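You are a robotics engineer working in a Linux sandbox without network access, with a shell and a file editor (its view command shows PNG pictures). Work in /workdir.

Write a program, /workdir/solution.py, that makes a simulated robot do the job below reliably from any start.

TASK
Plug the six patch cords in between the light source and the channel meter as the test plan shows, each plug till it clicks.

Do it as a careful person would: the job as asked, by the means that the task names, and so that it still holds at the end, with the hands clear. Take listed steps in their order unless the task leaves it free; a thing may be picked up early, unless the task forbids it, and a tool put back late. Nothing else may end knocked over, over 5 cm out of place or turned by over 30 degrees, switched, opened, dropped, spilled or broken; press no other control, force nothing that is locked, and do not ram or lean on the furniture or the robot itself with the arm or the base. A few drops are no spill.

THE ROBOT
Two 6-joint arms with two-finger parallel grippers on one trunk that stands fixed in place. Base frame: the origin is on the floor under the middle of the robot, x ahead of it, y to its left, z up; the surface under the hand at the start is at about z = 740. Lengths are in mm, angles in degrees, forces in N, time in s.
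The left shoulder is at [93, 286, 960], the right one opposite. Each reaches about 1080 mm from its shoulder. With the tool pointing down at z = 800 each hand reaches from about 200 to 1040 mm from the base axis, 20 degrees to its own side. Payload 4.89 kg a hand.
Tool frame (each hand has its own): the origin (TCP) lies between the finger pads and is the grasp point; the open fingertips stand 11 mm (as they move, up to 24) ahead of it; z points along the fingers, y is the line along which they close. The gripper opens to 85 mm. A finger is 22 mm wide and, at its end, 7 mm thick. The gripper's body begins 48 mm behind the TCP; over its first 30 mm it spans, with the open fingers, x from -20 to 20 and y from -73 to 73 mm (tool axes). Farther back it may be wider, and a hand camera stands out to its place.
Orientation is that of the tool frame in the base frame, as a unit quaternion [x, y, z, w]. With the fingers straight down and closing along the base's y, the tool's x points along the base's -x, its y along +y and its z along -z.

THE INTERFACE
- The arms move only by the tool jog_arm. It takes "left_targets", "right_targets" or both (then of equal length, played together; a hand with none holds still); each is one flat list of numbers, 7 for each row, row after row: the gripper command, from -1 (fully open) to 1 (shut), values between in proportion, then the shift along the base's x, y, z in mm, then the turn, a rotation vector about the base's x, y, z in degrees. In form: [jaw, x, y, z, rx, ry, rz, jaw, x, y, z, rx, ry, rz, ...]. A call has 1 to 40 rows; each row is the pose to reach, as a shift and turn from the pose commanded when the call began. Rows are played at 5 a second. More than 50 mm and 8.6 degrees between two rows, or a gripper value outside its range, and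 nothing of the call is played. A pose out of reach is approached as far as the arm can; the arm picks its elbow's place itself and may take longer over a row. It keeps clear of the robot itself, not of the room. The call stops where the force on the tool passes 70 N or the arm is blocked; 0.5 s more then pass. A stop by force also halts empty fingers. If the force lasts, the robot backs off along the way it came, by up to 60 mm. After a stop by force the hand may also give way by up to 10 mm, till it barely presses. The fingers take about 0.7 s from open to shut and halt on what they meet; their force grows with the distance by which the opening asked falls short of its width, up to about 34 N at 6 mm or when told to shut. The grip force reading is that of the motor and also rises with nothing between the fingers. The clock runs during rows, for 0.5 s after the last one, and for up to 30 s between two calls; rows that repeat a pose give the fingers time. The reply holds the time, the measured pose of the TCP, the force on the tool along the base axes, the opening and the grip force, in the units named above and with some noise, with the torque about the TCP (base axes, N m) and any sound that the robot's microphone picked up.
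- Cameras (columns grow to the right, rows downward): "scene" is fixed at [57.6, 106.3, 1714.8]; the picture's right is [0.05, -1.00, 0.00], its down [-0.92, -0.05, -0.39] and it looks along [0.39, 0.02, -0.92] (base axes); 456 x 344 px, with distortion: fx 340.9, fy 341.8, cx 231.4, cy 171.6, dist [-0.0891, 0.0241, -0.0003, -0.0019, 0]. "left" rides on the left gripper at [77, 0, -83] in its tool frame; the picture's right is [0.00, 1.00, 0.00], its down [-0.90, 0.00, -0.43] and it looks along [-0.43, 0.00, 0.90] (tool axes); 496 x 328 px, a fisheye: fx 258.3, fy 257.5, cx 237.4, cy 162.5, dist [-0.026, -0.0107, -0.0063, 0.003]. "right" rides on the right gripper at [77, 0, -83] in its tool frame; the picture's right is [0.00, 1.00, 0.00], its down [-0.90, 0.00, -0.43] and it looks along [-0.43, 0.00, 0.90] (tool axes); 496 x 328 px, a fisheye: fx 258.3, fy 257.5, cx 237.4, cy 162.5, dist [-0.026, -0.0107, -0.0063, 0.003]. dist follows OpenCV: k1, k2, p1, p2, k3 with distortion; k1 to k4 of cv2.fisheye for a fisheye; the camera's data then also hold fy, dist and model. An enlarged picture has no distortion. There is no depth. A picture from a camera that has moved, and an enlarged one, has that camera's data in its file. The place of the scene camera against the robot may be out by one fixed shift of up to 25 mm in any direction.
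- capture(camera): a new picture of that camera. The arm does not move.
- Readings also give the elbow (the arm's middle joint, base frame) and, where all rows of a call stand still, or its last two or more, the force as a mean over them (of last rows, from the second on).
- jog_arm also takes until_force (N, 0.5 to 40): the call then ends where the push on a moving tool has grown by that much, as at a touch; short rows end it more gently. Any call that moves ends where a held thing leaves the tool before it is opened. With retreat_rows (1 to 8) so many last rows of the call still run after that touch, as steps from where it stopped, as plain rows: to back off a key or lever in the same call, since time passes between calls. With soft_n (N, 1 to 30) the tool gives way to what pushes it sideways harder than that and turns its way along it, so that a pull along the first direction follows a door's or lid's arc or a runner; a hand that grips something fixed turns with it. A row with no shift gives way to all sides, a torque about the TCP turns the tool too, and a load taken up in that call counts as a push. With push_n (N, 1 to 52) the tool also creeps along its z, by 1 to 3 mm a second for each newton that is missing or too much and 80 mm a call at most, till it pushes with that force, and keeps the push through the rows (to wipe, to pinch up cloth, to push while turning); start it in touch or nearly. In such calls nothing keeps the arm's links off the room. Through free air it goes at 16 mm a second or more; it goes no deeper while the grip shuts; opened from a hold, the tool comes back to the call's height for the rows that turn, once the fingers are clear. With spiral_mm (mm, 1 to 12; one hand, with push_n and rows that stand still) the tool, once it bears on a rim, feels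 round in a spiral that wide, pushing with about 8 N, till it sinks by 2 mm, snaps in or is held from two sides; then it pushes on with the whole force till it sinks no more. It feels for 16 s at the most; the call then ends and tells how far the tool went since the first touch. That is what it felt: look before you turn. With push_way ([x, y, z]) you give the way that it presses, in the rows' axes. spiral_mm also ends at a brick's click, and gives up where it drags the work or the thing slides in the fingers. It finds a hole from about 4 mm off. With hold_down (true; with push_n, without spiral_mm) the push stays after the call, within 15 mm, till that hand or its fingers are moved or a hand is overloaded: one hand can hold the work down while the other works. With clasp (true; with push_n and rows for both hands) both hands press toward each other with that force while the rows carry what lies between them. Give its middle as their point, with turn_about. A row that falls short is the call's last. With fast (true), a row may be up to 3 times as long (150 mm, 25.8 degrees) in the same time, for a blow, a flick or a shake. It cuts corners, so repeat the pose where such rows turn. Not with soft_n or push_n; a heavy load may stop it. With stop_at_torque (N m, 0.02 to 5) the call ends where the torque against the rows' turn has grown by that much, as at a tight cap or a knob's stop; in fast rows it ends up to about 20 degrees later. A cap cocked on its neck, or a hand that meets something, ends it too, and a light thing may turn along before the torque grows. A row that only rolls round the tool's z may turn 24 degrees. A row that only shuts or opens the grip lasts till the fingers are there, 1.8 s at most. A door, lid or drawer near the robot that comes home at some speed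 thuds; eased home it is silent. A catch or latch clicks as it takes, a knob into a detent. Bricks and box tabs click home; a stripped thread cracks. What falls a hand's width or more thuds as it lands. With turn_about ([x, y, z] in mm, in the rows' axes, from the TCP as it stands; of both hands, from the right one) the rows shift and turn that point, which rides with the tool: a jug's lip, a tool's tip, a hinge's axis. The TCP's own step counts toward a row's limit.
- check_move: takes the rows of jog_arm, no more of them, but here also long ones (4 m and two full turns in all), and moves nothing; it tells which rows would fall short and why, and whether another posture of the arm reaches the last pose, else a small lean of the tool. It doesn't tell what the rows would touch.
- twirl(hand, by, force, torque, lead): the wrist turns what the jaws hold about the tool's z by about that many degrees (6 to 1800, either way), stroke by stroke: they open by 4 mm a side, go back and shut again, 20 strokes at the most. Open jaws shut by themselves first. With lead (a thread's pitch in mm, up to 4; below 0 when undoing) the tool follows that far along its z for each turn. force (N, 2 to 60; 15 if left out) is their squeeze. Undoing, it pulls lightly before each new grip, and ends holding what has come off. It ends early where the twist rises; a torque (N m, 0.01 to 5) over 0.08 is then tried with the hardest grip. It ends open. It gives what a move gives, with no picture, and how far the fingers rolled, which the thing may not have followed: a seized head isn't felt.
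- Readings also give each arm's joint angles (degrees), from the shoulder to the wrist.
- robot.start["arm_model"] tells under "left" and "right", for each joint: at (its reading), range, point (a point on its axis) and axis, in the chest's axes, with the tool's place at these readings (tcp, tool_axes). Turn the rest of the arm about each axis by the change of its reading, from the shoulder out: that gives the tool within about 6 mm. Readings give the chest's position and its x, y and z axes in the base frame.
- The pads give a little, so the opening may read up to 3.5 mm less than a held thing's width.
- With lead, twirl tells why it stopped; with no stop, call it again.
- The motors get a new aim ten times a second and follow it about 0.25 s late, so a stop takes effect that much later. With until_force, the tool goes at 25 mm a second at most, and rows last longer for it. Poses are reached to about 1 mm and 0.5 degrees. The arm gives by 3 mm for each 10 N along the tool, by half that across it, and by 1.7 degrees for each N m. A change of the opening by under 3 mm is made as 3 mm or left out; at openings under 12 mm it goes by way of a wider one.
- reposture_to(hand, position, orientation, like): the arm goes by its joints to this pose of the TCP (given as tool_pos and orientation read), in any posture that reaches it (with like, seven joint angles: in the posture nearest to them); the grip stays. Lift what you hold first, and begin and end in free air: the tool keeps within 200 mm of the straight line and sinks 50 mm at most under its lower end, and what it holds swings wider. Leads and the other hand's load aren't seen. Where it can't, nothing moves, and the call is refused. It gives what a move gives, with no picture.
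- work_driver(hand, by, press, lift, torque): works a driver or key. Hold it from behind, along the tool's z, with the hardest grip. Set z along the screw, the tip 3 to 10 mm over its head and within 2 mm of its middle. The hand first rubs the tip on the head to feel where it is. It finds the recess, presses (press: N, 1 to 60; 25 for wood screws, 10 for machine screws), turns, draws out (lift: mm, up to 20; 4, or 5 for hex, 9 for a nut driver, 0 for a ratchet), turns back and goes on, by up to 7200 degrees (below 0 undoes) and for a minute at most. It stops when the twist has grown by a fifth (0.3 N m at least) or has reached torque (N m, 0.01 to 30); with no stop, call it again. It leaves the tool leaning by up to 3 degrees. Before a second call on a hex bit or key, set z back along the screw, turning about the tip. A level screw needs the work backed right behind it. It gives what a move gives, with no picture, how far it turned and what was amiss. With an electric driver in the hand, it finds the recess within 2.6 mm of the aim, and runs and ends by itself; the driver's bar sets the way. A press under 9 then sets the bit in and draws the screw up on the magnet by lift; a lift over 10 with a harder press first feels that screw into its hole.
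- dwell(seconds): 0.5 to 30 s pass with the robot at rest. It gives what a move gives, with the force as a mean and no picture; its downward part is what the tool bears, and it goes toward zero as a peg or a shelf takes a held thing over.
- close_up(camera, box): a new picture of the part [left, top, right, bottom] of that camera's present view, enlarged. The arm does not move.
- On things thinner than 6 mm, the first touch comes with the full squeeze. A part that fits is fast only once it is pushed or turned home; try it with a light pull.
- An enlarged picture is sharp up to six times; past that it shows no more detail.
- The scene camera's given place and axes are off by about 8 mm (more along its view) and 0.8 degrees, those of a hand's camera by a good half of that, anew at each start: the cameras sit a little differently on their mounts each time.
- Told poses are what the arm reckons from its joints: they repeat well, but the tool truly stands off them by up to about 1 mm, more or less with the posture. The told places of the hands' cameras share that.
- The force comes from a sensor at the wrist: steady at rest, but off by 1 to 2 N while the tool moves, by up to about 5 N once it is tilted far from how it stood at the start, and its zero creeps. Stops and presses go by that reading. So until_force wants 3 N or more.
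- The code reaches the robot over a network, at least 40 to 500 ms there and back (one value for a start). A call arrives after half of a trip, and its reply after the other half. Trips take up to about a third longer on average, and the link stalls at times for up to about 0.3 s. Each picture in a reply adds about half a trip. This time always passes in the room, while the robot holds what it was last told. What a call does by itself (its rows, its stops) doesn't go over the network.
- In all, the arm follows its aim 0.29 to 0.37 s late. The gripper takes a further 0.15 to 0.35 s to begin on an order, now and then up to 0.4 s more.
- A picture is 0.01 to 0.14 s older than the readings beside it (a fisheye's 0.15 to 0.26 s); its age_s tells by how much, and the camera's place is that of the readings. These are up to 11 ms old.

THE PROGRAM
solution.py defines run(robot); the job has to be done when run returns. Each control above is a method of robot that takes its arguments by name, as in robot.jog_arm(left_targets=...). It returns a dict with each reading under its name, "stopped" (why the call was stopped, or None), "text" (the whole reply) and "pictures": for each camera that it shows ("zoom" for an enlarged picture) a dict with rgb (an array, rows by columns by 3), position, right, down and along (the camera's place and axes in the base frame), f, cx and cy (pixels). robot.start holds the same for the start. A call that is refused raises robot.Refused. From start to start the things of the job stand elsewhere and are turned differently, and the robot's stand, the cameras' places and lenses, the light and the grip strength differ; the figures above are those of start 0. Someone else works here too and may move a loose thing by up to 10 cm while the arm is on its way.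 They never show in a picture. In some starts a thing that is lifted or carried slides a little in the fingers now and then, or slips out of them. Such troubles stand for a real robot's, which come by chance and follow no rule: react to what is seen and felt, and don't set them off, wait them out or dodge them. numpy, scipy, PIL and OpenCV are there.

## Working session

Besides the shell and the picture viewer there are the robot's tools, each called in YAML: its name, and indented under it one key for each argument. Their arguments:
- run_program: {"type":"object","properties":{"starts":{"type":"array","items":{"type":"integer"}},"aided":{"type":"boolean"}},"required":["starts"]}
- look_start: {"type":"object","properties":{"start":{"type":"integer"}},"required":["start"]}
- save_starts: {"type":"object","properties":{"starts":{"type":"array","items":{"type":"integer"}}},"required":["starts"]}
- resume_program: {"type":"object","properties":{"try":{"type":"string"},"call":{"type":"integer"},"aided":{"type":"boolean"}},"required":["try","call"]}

Start 0 reads:
time: 0.0
left_tool_pos: [627.7, 422.5, 1101.3]
left_orientation: [0.0, 1.0, -0.001, 0.0]
left_wrist_force: [0.0, 0.0, 0.0]
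left_ft_torque: [0.0, 0.0, 0.0]
left_opening: 85.2
left_grip_force: 0.0
left_joint angles: [-13.9, 8.3, 0.0, 87.1, 95.4, 89.9, -13.9]
left_elbow: [121.1, 428.1, 1381.1]
right_tool_pos: [544.8, -134.0, 1080.6]
right_orientation: [-0.001, 1.0, 0.0, 0.0]
right_wrist_force: [0.0, 0.0, 0.0]
right_ft_torque: [0.0, 0.0, 0.0]
right_opening: 85.2
right_grip_force: 0.0
right_joint angles: [16.7, 8.0, 0.0, 90.5, 98.5, 90.0, 16.7]
right_elbow: [115.0, -396.0, 1381.1]
chest position: [-0.0, 0.2, 959.9]
chest axes: [[1.0, 0.0, 0.0], [0.0, 1.0, 0.0], [0.0, 0.0, 1.0]]
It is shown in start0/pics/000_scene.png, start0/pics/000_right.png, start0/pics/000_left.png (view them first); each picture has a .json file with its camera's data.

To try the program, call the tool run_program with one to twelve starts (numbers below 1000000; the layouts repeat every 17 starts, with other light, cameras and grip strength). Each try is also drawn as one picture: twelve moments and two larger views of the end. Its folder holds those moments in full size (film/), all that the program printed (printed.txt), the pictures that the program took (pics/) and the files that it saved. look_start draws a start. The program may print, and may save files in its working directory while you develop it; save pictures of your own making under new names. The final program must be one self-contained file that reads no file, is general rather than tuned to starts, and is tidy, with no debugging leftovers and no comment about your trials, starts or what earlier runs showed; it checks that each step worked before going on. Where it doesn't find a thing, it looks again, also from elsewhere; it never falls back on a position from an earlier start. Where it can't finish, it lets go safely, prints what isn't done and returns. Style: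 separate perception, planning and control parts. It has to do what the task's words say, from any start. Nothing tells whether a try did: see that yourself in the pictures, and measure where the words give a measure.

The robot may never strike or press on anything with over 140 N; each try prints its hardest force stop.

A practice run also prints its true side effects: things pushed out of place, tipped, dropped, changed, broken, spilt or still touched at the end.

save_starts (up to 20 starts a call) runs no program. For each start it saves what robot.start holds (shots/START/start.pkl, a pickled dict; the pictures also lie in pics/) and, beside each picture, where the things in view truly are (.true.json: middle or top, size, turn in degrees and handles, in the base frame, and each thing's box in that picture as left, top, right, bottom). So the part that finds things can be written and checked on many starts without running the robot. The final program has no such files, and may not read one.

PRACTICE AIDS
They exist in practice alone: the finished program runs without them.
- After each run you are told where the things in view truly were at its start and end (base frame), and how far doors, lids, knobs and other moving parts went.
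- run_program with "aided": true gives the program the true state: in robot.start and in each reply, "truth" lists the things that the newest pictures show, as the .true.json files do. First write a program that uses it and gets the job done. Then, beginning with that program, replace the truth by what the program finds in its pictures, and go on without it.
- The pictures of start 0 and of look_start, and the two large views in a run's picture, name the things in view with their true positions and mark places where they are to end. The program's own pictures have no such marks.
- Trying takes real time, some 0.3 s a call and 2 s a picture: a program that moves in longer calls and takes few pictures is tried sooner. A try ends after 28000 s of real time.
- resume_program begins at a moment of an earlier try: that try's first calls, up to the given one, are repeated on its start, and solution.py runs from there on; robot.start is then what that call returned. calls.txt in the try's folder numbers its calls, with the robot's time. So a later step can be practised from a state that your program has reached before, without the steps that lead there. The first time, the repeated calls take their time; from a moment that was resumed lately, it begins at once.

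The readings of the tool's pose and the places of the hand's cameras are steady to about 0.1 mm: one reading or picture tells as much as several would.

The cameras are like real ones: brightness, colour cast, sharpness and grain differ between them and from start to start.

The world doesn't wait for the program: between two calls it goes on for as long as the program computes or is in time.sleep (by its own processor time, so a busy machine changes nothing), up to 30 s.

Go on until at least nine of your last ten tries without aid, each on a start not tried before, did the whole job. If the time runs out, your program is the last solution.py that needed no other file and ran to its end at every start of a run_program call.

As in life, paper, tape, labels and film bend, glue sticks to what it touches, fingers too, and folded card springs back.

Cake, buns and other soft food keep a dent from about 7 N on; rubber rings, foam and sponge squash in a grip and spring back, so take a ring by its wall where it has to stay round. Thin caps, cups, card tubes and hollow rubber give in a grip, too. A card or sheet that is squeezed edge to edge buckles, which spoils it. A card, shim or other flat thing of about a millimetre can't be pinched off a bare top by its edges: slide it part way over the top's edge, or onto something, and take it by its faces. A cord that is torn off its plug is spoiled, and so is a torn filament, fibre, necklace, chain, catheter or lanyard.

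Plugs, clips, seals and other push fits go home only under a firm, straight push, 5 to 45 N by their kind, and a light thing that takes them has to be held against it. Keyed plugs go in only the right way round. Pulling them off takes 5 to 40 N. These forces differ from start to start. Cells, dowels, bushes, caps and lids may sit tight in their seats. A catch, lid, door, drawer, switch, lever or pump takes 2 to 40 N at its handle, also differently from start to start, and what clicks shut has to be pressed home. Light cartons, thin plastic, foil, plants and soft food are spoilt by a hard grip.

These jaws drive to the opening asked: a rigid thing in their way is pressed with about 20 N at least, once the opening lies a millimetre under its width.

```bash
cd /workdir; ls -laR . | head -50; nproc; free -g; python3 -c "import cv2, scipy, numpy; print(cv2.__version__, scipy.__version__, numpy.__version__)"; python3 --version; pip list 2>/dev/null
```

```text
.:
total 16
drwxr-xr-x  4 agent agent 4096 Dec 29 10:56 .
drwxr-xr-x 22 root  root  4096 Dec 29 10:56 ..
drwxr-xr-x  2 agent agent 4096 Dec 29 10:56 pics
drwxr-xr-x  3 agent agent 4096 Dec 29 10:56 start0

./pics:
total 8
drwxr-xr-x 2 agent agent 4096 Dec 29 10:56 .
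drwxr-xr-x 4 agent agent 4096 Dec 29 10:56 ..

./start0:
total 12
drwxr-xr-x 3 agent agent 4096 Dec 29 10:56 .
drwxr-xr-x 4 agent agent 4096 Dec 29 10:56 ..
drwxr-xr-x 2 agent agent 4096 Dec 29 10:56 pics

./start0/pics:
total 800
drwxr-xr-x 2 agent agent   4096 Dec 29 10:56 .
drwxr-xr-x 3 agent agent   4096 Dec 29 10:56 ..
-rw-r--r-- 1 agent agent    271 Jan  1  1970 000_left.json
-rw-r--r-- 1 agent agent 270106 Jan  1  1970 000_left.png
-rw-r--r-- 1 agent agent    268 Jan  1  1970 000_right.json
-rw-r--r-- 1 agent agent 255600 Jan  1  1970 000_right.png
-rw-r--r-- 1 agent agent    275 Jan  1  1970 000_scene.json
-rw-r--r-- 1 agent agent 268829 Jan  1  1970 000_scene.png
2
               total        used        free      shared  buff/cache   available
Mem:               3           0           3           0           0           3
Swap:              0           0           0
4.12.0 1.16.1 2.3.5
Python 3.13.15
```

View /workdir/start0/pics/000_scene.png

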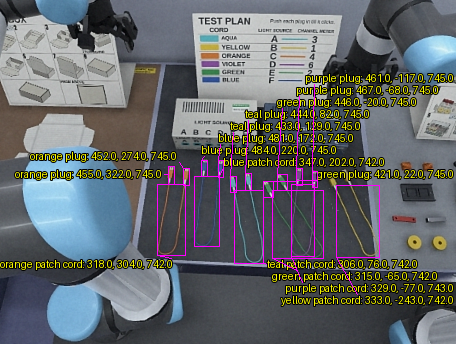

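View /workdir/start0/pics/000_right.png

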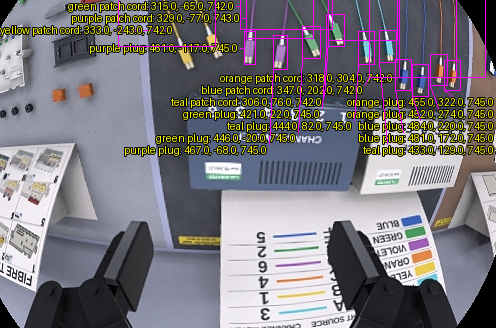

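View /workdir/start0/pics/000_left.png

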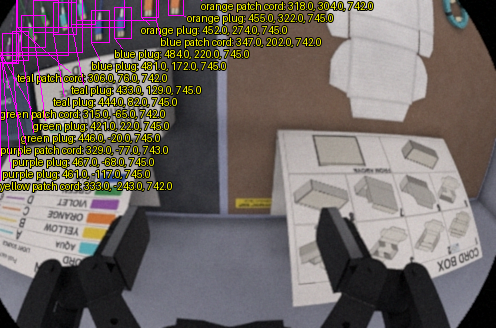

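save_starts:
  starts: [0,1,2,3,4,5,6,7,8,9,10,11,12,13,14,15,16]

```text
shots/0: start.pkl, pics/000_scene.true.json, pics/000_right.true.json, pics/000_left.true.json
shots/1: start.pkl, pics/000_scene.true.json, pics/000_right.true.json, pics/000_left.true.json
shots/2: start.pkl, pics/000_scene.true.json, pics/000_right.true.json, pics/000_left.true.json
shots/3: start.pkl, pics/000_scene.true.json, pics/000_right.true.json, pics/000_left.true.json
shots/4: start.pkl, pics/000_scene.true.json, pics/000_right.true.json, pics/000_left.true.json
shots/5: start.pkl, pics/000_scene.true.json, pics/000_right.true.json, pics/000_left.true.json
shots/6: start.pkl, pics/000_scene.true.json, pics/000_right.true.json, pics/000_left.true.json
shots/7: start.pkl, pics/000_scene.true.json, pics/000_right.true.json, pics/000_left.true.json
shots/8: start.pkl, pics/000_scene.true.json, pics/000_right.true.json, pics/000_left.true.json
shots/9: start.pkl, pics/000_scene.true.json, pics/000_right.true.json, pics/000_left.true.json
shots/10: start.pkl, pics/000_scene.true.json, pics/000_right.true.json, pics/000_left.true.json
shots/11: start.pkl, pics/000_scene.true.json, pics/000_right.true.json, pics/000_left.true.json
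shots/12: start.pkl, pics/000_scene.true.json, pics/000_right.true.json, pics/000_left.true.json
shots/13: start.pkl, pics/000_scene.true.json, pics/000_right.true.json, pics/000_left.true.json
shots/14: start.pkl, pics/000_scene.true.json, pics/000_right.true.json, pics/000_left.true.json
shots/15: start.pkl, pics/000_scene.true.json, pics/000_right.true.json, pics/000_left.true.json
shots/16: start.pkl, pics/000_scene.true.json, pics/000_right.true.json, pics/000_left.true.json
```

```bash
cd /workdir; cat start0/pics/*.json; echo; ls -R shots | head -40; ls pics | head
```

```text
{"position": [550.8, 422.6, 1184.8], "right": [-0.0005, 1.0, -0.0005], "down": [0.9024, 0.0007, 0.4308], "along": [0.4308, -0.0003, -0.9024], "f": 258.3, "cx": 237.4, "cy": 162.5, "fy": 257.5, "dist": [-0.026, -0.0107, -0.0063, 0.003], "model": "fisheye", "age_s": 0.244}{"position": [468.3, -134.4, 1164.0], "right": [-0.0015, 1.0, 0.001], "down": [0.9025, 0.001, 0.4306], "along": [0.4306, 0.0016, -0.9025], "f": 258.3, "cx": 237.4, "cy": 162.5, "fy": 257.5, "dist": [-0.026, -0.0107, -0.0063, 0.003], "model": "fisheye", "age_s": 0.235}{"position": [57.6, 106.3, 1714.8], "right": [0.0504, -0.9987, 0.0], "down": [-0.9179, -0.0464, -0.3941], "along": [0.3936, 0.0199, -0.9191], "f": 340.9, "cx": 231.4, "cy": 171.6, "fy": 341.8, "dist": [-0.0891, 0.0241, -0.0003, -0.0019, 0], "model": "radial", "age_s": 0.077}
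shots:
0
1
10
11
12
13
14
15
16
2
3
4
5
6
7
8
9

shots/0:
pics
start.pkl

shots/0/pics:
000_left.json
000_left.png
000_left.true.json
000_right.json
000_right.png
000_right.true.json
000_scene.json
000_scene.png
000_scene.true.json

shots/1:
pics
start.pkl

shots/1/pics:
000_left.json
```

```bash
cd /workdir; cat shots/0/pics/000_scene.true.json; echo; python3 -c "
import pickle
d=pickle.load(open('shots/0/start.pkl','rb'))
for k,v in d.items():
    if k=='pictures':
        for c,p in v.items(): print(c,{a:(b if a!='rgb' else b.shape) for a,b in p.items()})
    else: print(k,':',v)
"
mkdir -p v; python3 -c "
import cv2
im=cv2.imread('shots/0/pics/000_scene.png'); cv2.imwrite('v/a.png',cv2.resize(im,None,fx=3,fy=3,interpolation=cv2.INTER_CUBIC))
im=cv2.imread('shots/0/pics/000_right.png'); cv2.imwrite('v/b.png',cv2.resize(im,None,fx=3,fy=3,interpolation=cv2.INTER_CUBIC))
"
```

```text
{"time_s": 0.0, "things": [{"name": "orange patch cord", "centre": [318.0, 304.0, 742.0], "corners": [[223.0, 294.0, 741.0], [427.0, 275.0, 745.0], [430.0, 323.0, 745.0], [224.0, 328.0, 741.0]], "top_z": 745.0, "box": [157, 184, 185, 255]}, {"name": "orange plug", "centre": [455.0, 322.0, 745.0], "size": [14.0, 11.0, 54.0], "yaw": -93.0, "tilt": 90, "foot_top_z": [740.0, 751.0], "box": [168, 166, 174, 184]}, {"name": "orange plug", "centre": [452.0, 274.0, 745.0], "size": [14.0, 11.0, 54.0], "yaw": -93.0, "tilt": 90, "foot_top_z": [740.0, 751.0], "box": [183, 168, 189, 185]}, {"name": "blue patch cord", "centre": [347.0, 202.0, 742.0], "corners": [[250.0, 194.0, 741.0], [456.0, 173.0, 745.0], [459.0, 221.0, 745.0], [254.0, 225.0, 741.0]], "top_z": 745.0, "box": [194, 176, 219, 246]}, {"name": "blue plug", "centre": [484.0, 220.0, 745.0], "size": [14.0, 11.0, 54.0], "yaw": -93.0, "tilt": 90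, "foot_top_z": [740.0, 751.0], "box": [201, 160, 207, 176]}, {"name": "blue plug", "centre": [481.0, 172.0, 745.0], "size": [14.0, 11.0, 54.0], "yaw": -93.0, "tilt": 90, "foot_top_z": [740.0, 751.0], "box": [218, 160, 223, 177]}, {"name": "teal patch cord", "centre": [306.0, 76.0, 742.0], "corners": [[210.0, 73.0, 741.0], [215.0, 43.0, 741.0], [419.0, 77.0, 745.0], [409.0, 124.0, 745.0]], "top_z": 745.0, "box": [234, 190, 263, 263]}, {"name": "teal plug", "centre": [433.0, 129.0, 745.0], "size": [14.0, 11.0, 54.0], "yaw": -77.0, "tilt": 90, "foot_top_z": [740.0, 751.0], "box": [230, 176, 236, 192]}, {"name": "teal plug", "centre": [444.0, 82.0, 745.0], "size": [14.0, 11.0, 54.0], "yaw": -77.0, "tilt": 90, "foot_top_z": [740.0, 751.0], "box": [245, 173, 251, 190]}, {"name": "green patch cord", "centre": [315.0, -65.0, 742.0], "corners": [[227.0, -100.0, 741.0], [244.0, -129.0, 741.0], [424.0, -32.0, 745.0], [398.0, 12.0, 745.0]], "top_z": 745.0, "box": [272, 190, 323, 258]}, {"name": "green plug", "centre": [421.0, 22.0, 745.0], "size": [14.0, 11.0, 54.0], "yaw": -67.0, "tilt": 90, "foot_top_z": [740.0, 751.0], "box": [263, 181, 273, 197]}, {"name": "green plug", "centre": [446.0, -20.0, 745.0], "size": [14.0, 11.0, 54.0], "yaw": -62.0, "tilt": 90, "foot_top_z": [740.0, 751.0], "box": [277, 174, 287, 190]}, {"name": "purple patch cord", "centre": [329.0, -77.0, 743.0], "corners": [[236.0, -84.0, 744.0], [436.0, -115.0, 745.0], [443.0, -65.0, 745.0], [238.0, -48.0, 743.0]], "top_z": 745.0, "box": [291, 184, 314, 256]}, {"name": "purple plug", "centre": [467.0, -68.0, 745.0], "size": [14.0, 11.0, 54.0], "yaw": -98.0, "tilt": 90, "foot_top_z": [740.0, 751.0], "box": [296, 168, 302, 185]}, {"name": "purple plug", "centre": [461.0, -117.0, 745.0], "size": [14.0, 11.0, 54.0],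 "yaw": -95.0, "tilt": 90, "foot_top_z": [740.0, 751.0], "box": [312, 171, 317, 187]}, {"name": "yellow patch cord", "centre": [333.0, -243.0, 742.0], "corners": [[238.0, -258.0, 741.0], [254.0, -291.0, 741.0], [446.0, -227.0, 745.0], [429.0, -182.0, 745.0]], "top_z": 745.0, "box": [336, 185, 379, 257]}]}
stopped : None
text : time: 0.0
left_tool_pos: [627.7, 422.5, 1101.3]
left_orientation: [0.0, 1.0, -0.001, 0.0]
left_wrist_force: [0.0, 0.0, 0.0]
left_ft_torque: [0.0, 0.0, 0.0]
left_opening: 85.2
left_grip_force: 0.0
left_joint angles: [-13.9, 8.3, 0.0, 87.1, 95.4, 89.9, -13.9]
left_elbow: [121.1, 428.1, 1381.1]
right_tool_pos: [544.8, -134.0, 1080.6]
right_orientation: [-0.001, 1.0, 0.0, 0.0]
right_wrist_force: [0.0, 0.0, 0.0]
right_ft_torque: [0.0, 0.0, 0.0]
right_opening: 85.2
right_grip_force: 0.0
right_joint angles: [16.7, 8.0, 0.0, 90.5, 98.5, 90.0, 16.7]
right_elbow: [115.0, -396.0, 1381.1]
chest position: [-0.0, 0.2, 959.9]
chest axes: [[1.0, 0.0, 0.0], [0.0, 1.0, 0.0], [0.0, 0.0, 1.0]]
time : 0.0
left_tool_pos : [627.7, 422.5, 1101.3]
left_orientation : [0.0, 1.0, -0.001, 0.0]
left_wrist_force : [0.0, 0.0, 0.0]
left_ft_torque : [0.0, 0.0, 0.0]
left_opening : 85.2
left_grip_force : 0.0
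left_joint angles : [-13.9, 8.3, 0.0, 87.1, 95.4, 89.9, -13.9]
left_elbow : [121.1, 428.1, 1381.1]
right_tool_pos : [544.8, -134.0, 1080.6]
right_orientation : [-0.001, 1.0, 0.0, 0.0]
right_wrist_force : [0.0, 0.0, 0.0]
right_ft_torque : [0.0, 0.0, 0.0]
right_opening : 85.2
right_grip_force : 0.0
right_joint angles : [16.7, 8.0, 0.0, 90.5, 98.5, 90.0, 16.7]
right_elbow : [115.0, -396.0, 1381.1]
chest position : [-0.0, 0.2, 959.9]
chest axes : [[1.0, 0.0, 0.0], [0.0, 1.0, 0.0], [0.0, 0.0, 1.0]]
scene {'position': array([  57.6,  106.3, 1714.8]), 'right': array([ 0.0504, -0.9987,  0.    ]), 'down': array([-0.9179, -0.0464, -0.3941]), 'along': array([ 0.3936,  0.0199, -0.9191]), 'f': 340.9, 'cx': 231.4, 'cy': 171.6, 'fy': 341.8, 'dist': array([-0.0891,  0.0241, -0.0003, -0.0019,  0.    ]), 'model': 'radial', 'age_s': 0.077, 'rgb': (344, 456, 3)}
right {'position': array([ 468.3, -134.4, 1164. ]), 'right': array([-0.0015,  1.    ,  0.001 ]), 'down': array([0.9025, 0.001 , 0.4306]), 'along': array([ 0.4306,  0.0016, -0.9025]), 'f': 258.3, 'cx': 237.4, 'cy': 162.5, 'fy': 257.5, 'dist': array([-0.026 , -0.0107, -0.0063,  0.003 ]), 'model': 'fisheye', 'age_s': 0.235, 'rgb': (328, 496, 3)}
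left {'position': array([ 550.8,  422.6, 1184.8]), 'right': array([-5.e-04,  1.e+00, -5.e-04]), 'down': array([9.024e-01, 7.000e-04, 4.308e-01]), 'along': array([ 4.308e-01, -3.000e-04, -9.024e-01]), 'f': 258.3, 'cx': 237.4, 'cy': 162.5, 'fy': 257.5, 'dist': array([-0.026 , -0.0107, -0.0063,  0.003 ]), 'model': 'fisheye', 'age_s': 0.244, 'rgb': (328, 496, 3)}
arm_model : {'left': {'at': [-13.95, 8.3, 0.0, 87.13, 95.39, 89.93, -13.94], 'range': [[-170.0, 170.0], [-95.0, 112.0], [0.0, 0.0], [2.0, 164.0], [-66.0, 273.0], [-170.0, 170.0], [-175.0, 175.0]], 'point': [[60.0, 420.0, 0.0], [93.3, 286.1, 0.0], [93.3, 286.1, 0.0], [121.2, 428.0, 420.5], [500.0, 522.1, 383.5], [530.6, 398.8, 383.5], [627.6, 422.8, 283.4]], 'axis': [[0.0, 0.0, -1.0], [-0.241, 0.9705, 0.0], [0.0, 0.0, 0.0], [-0.241, 0.9705, 0.0], [0.241, -0.9705, 0.0], [0.9705, 0.241, -0.0006], [0.0003, 0.0013, 1.0]], 'slides': [False, False, False, False, False, False, False], 'tcp': [627.6, 422.6, 141.3], 'tool_axes': [[-1.0, -0.0001, 0.0003], [-0.0001, 1.0, -0.0013], [-0.0003, -0.0013, -1.0]]}, 'right': {'at': [16.74, 8.0, 0.0, 90.54, 98.51, 89.98, 16.66], 'range': [[-170.0, 170.0], [-95.0, 112.0], [0.0, 0.0], [2.0, 164.0], [-66.0, 273.0], [-170.0, 170.0], [-175.0, 175.0]], 'point': [[60.0, -420.0, 0.0], [20.3, -287.8, 0.0], [20.3, -287.8, 0.0], [114.7, -396.2, 420.9], [485.9, -284.6, 362.6], [449.3, -163.0, 362.6], [545.0, -134.1, 262.6]], 'axis': [[0.0, 0.0, 1.0], [-0.288, 0.9576, 0.0], [0.0, 0.0, 0.0], [-0.288, 0.9576, 0.0], [0.288, -0.9576, 0.0], [-0.9576, -0.288, 0.0005], [-0.0006, 0.0002, -1.0]], 'slides': [False, False, False, False, False, False, False], 'tcp': [544.9, -134.1, 120.5], 'tool_axes': [[-1.0, -0.0014, 0.0006], [-0.0014, 1.0, 0.0002], [-0.0006, 0.0002, -1.0]]}}
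```

View /workdir/v/a.png

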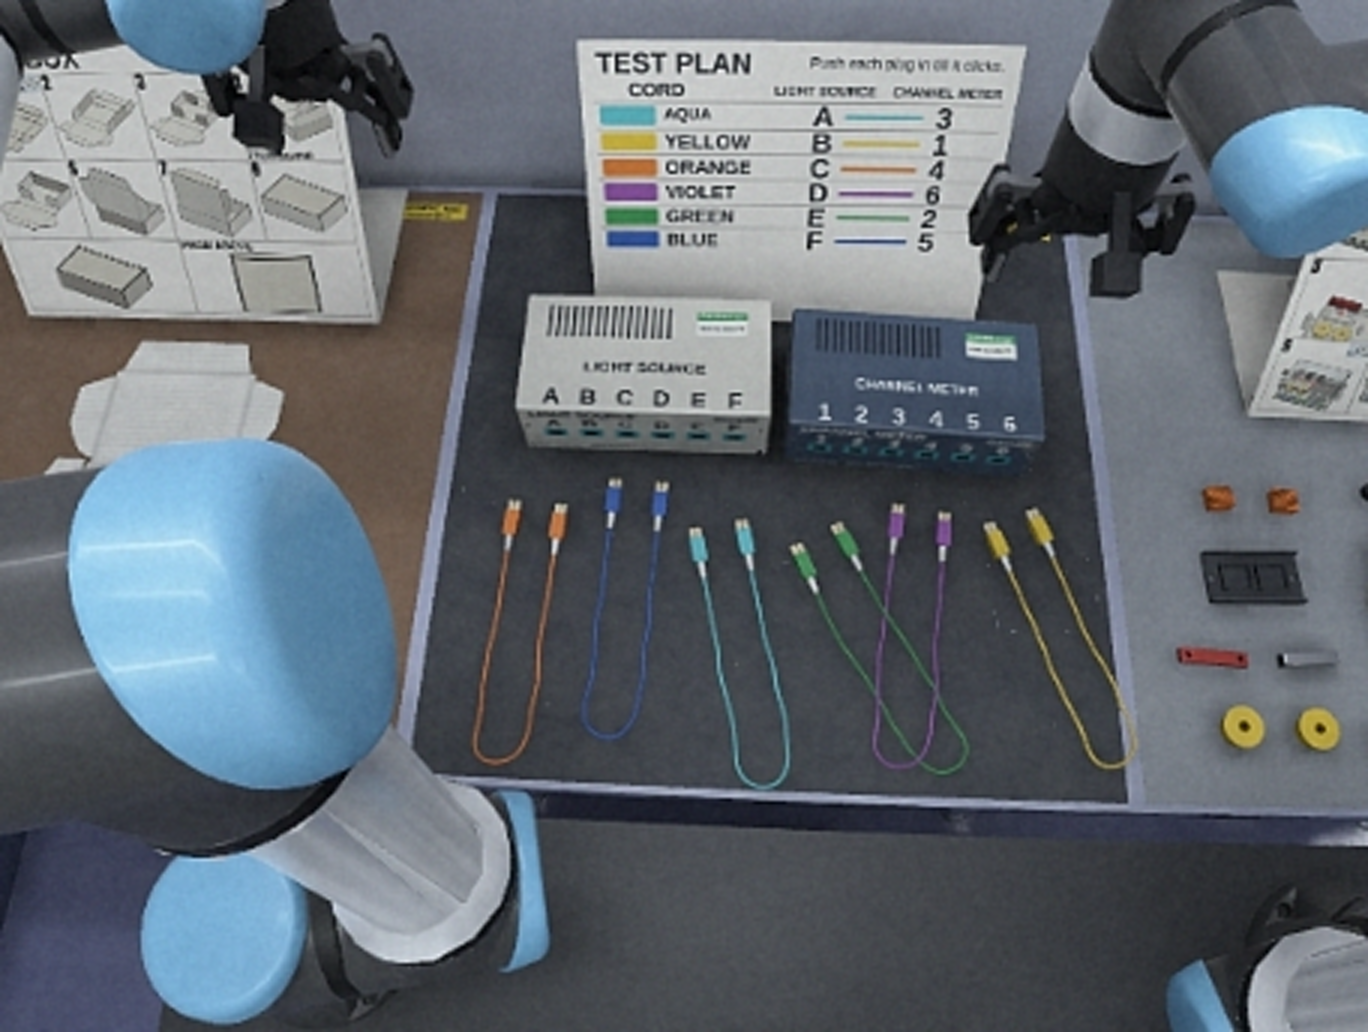

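View /workdir/v/b.png

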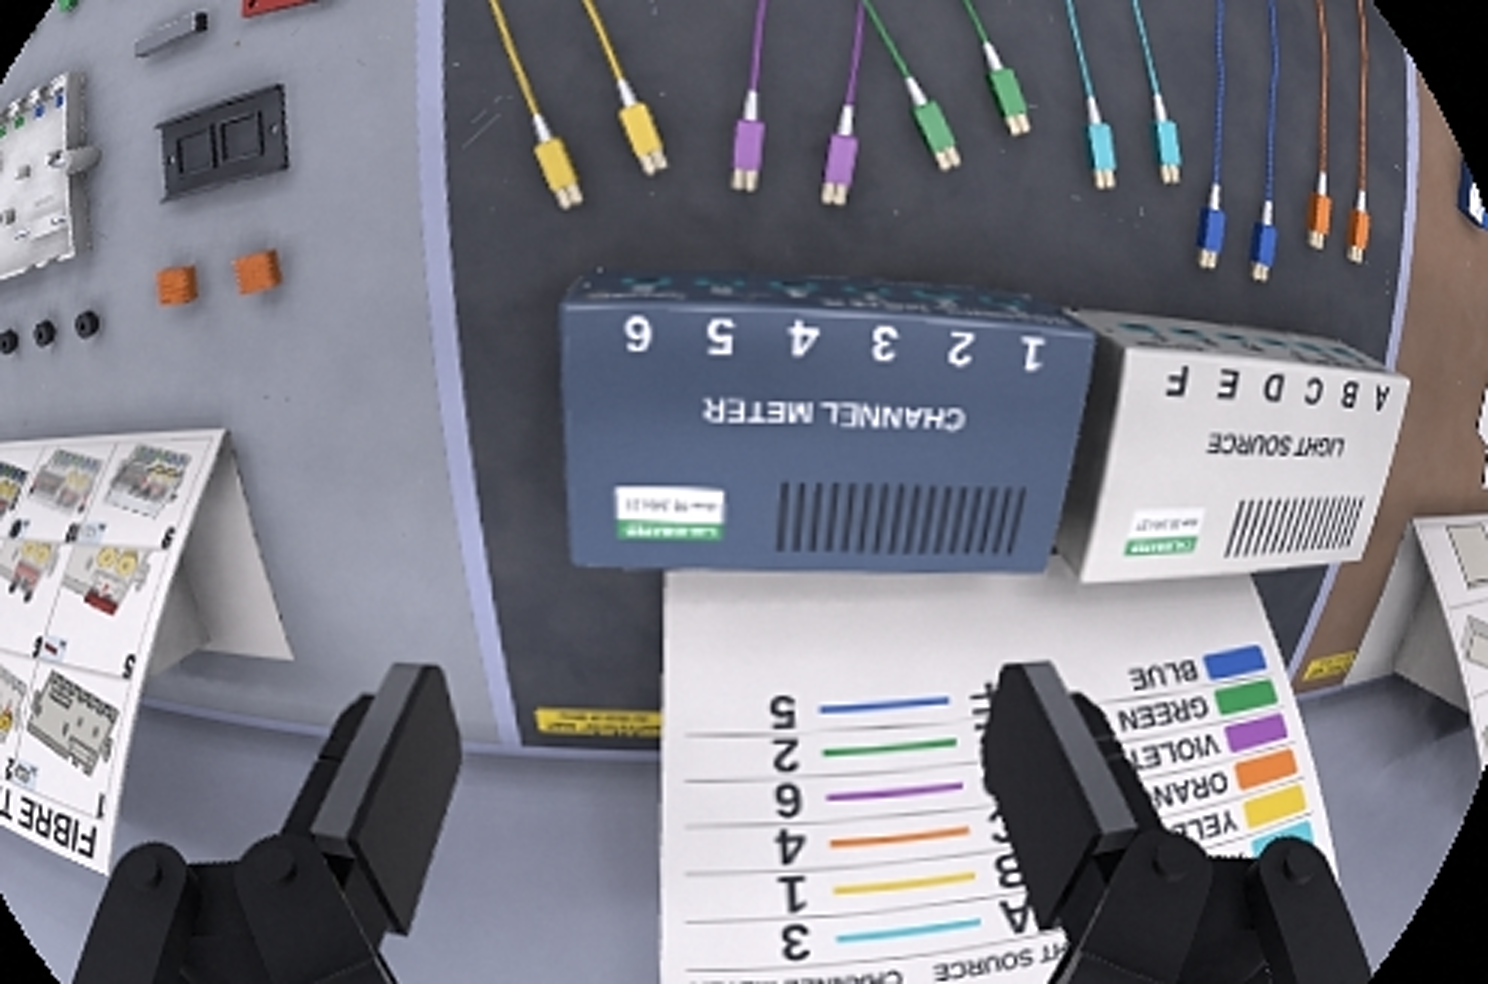

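```bash
cd /workdir; python3 -c "
import cv2, numpy as np
ims=[cv2.resize(cv2.imread(f'shots/{i}/pics/000_scene.png'),None,fx=1.5,fy=1.5,interpolation=cv2.INTER_CUBIC) for i in range(17)]
for i,im in enumerate(ims): cv2.putText(im,str(i),(10,500),0,1,(0,255,255),2)
ims.append(ims[0]*0)
for k in range(3):
    s=ims[6*k:6*k+6]
    cv2.imwrite(f'v/m{k}.png',np.vstack([np.hstack(s[:3]),np.hstack(s[3:])]))
"; cat shots/0/pics/000_right.true.json | head -c 600; echo; python3 -c "
import json
names=set()
for i in range(17):
  for c in ['scene','left','right']:
    for t in json.load(open(f'shots/{i}/pics/000_{c}.true.json'))['things']: names.add(t['name'])
print(names)
"
```

```text
{"time_s": 0.0, "things": [{"name": "orange patch cord", "centre": [318.0, 304.0, 742.0], "corners": [[223.0, 294.0, 741.0], [427.0, 275.0, 745.0], [430.0, 323.0, 745.0], [224.0, 328.0, 741.0]], "top_z": 745.0, "box": [399, -48, 485, 77]}, {"name": "orange plug", "centre": [455.0, 322.0, 745.0], "size": [14.0, 11.0, 54.0], "yaw": -93.0, "tilt": 90, "foot_top_z": [740.0, 751.0], "box": [444, 60, 460, 90]}, {"name": "orange plug", "centre": [452.0, 274.0, 745.0], "size": [14.0, 11.0, 54.0], "yaw": -93.0, "tilt": 90, "foot_top_z": [740.0, 751.0], "box": [430, 54, 447, 85]}, {"name": "blue patch c
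{'green plug', 'orange patch cord', 'purple patch cord', 'yellow patch cord', 'orange plug', 'teal patch cord', 'purple plug', 'teal plug', 'blue patch cord', 'green patch cord', 'blue plug'}
```

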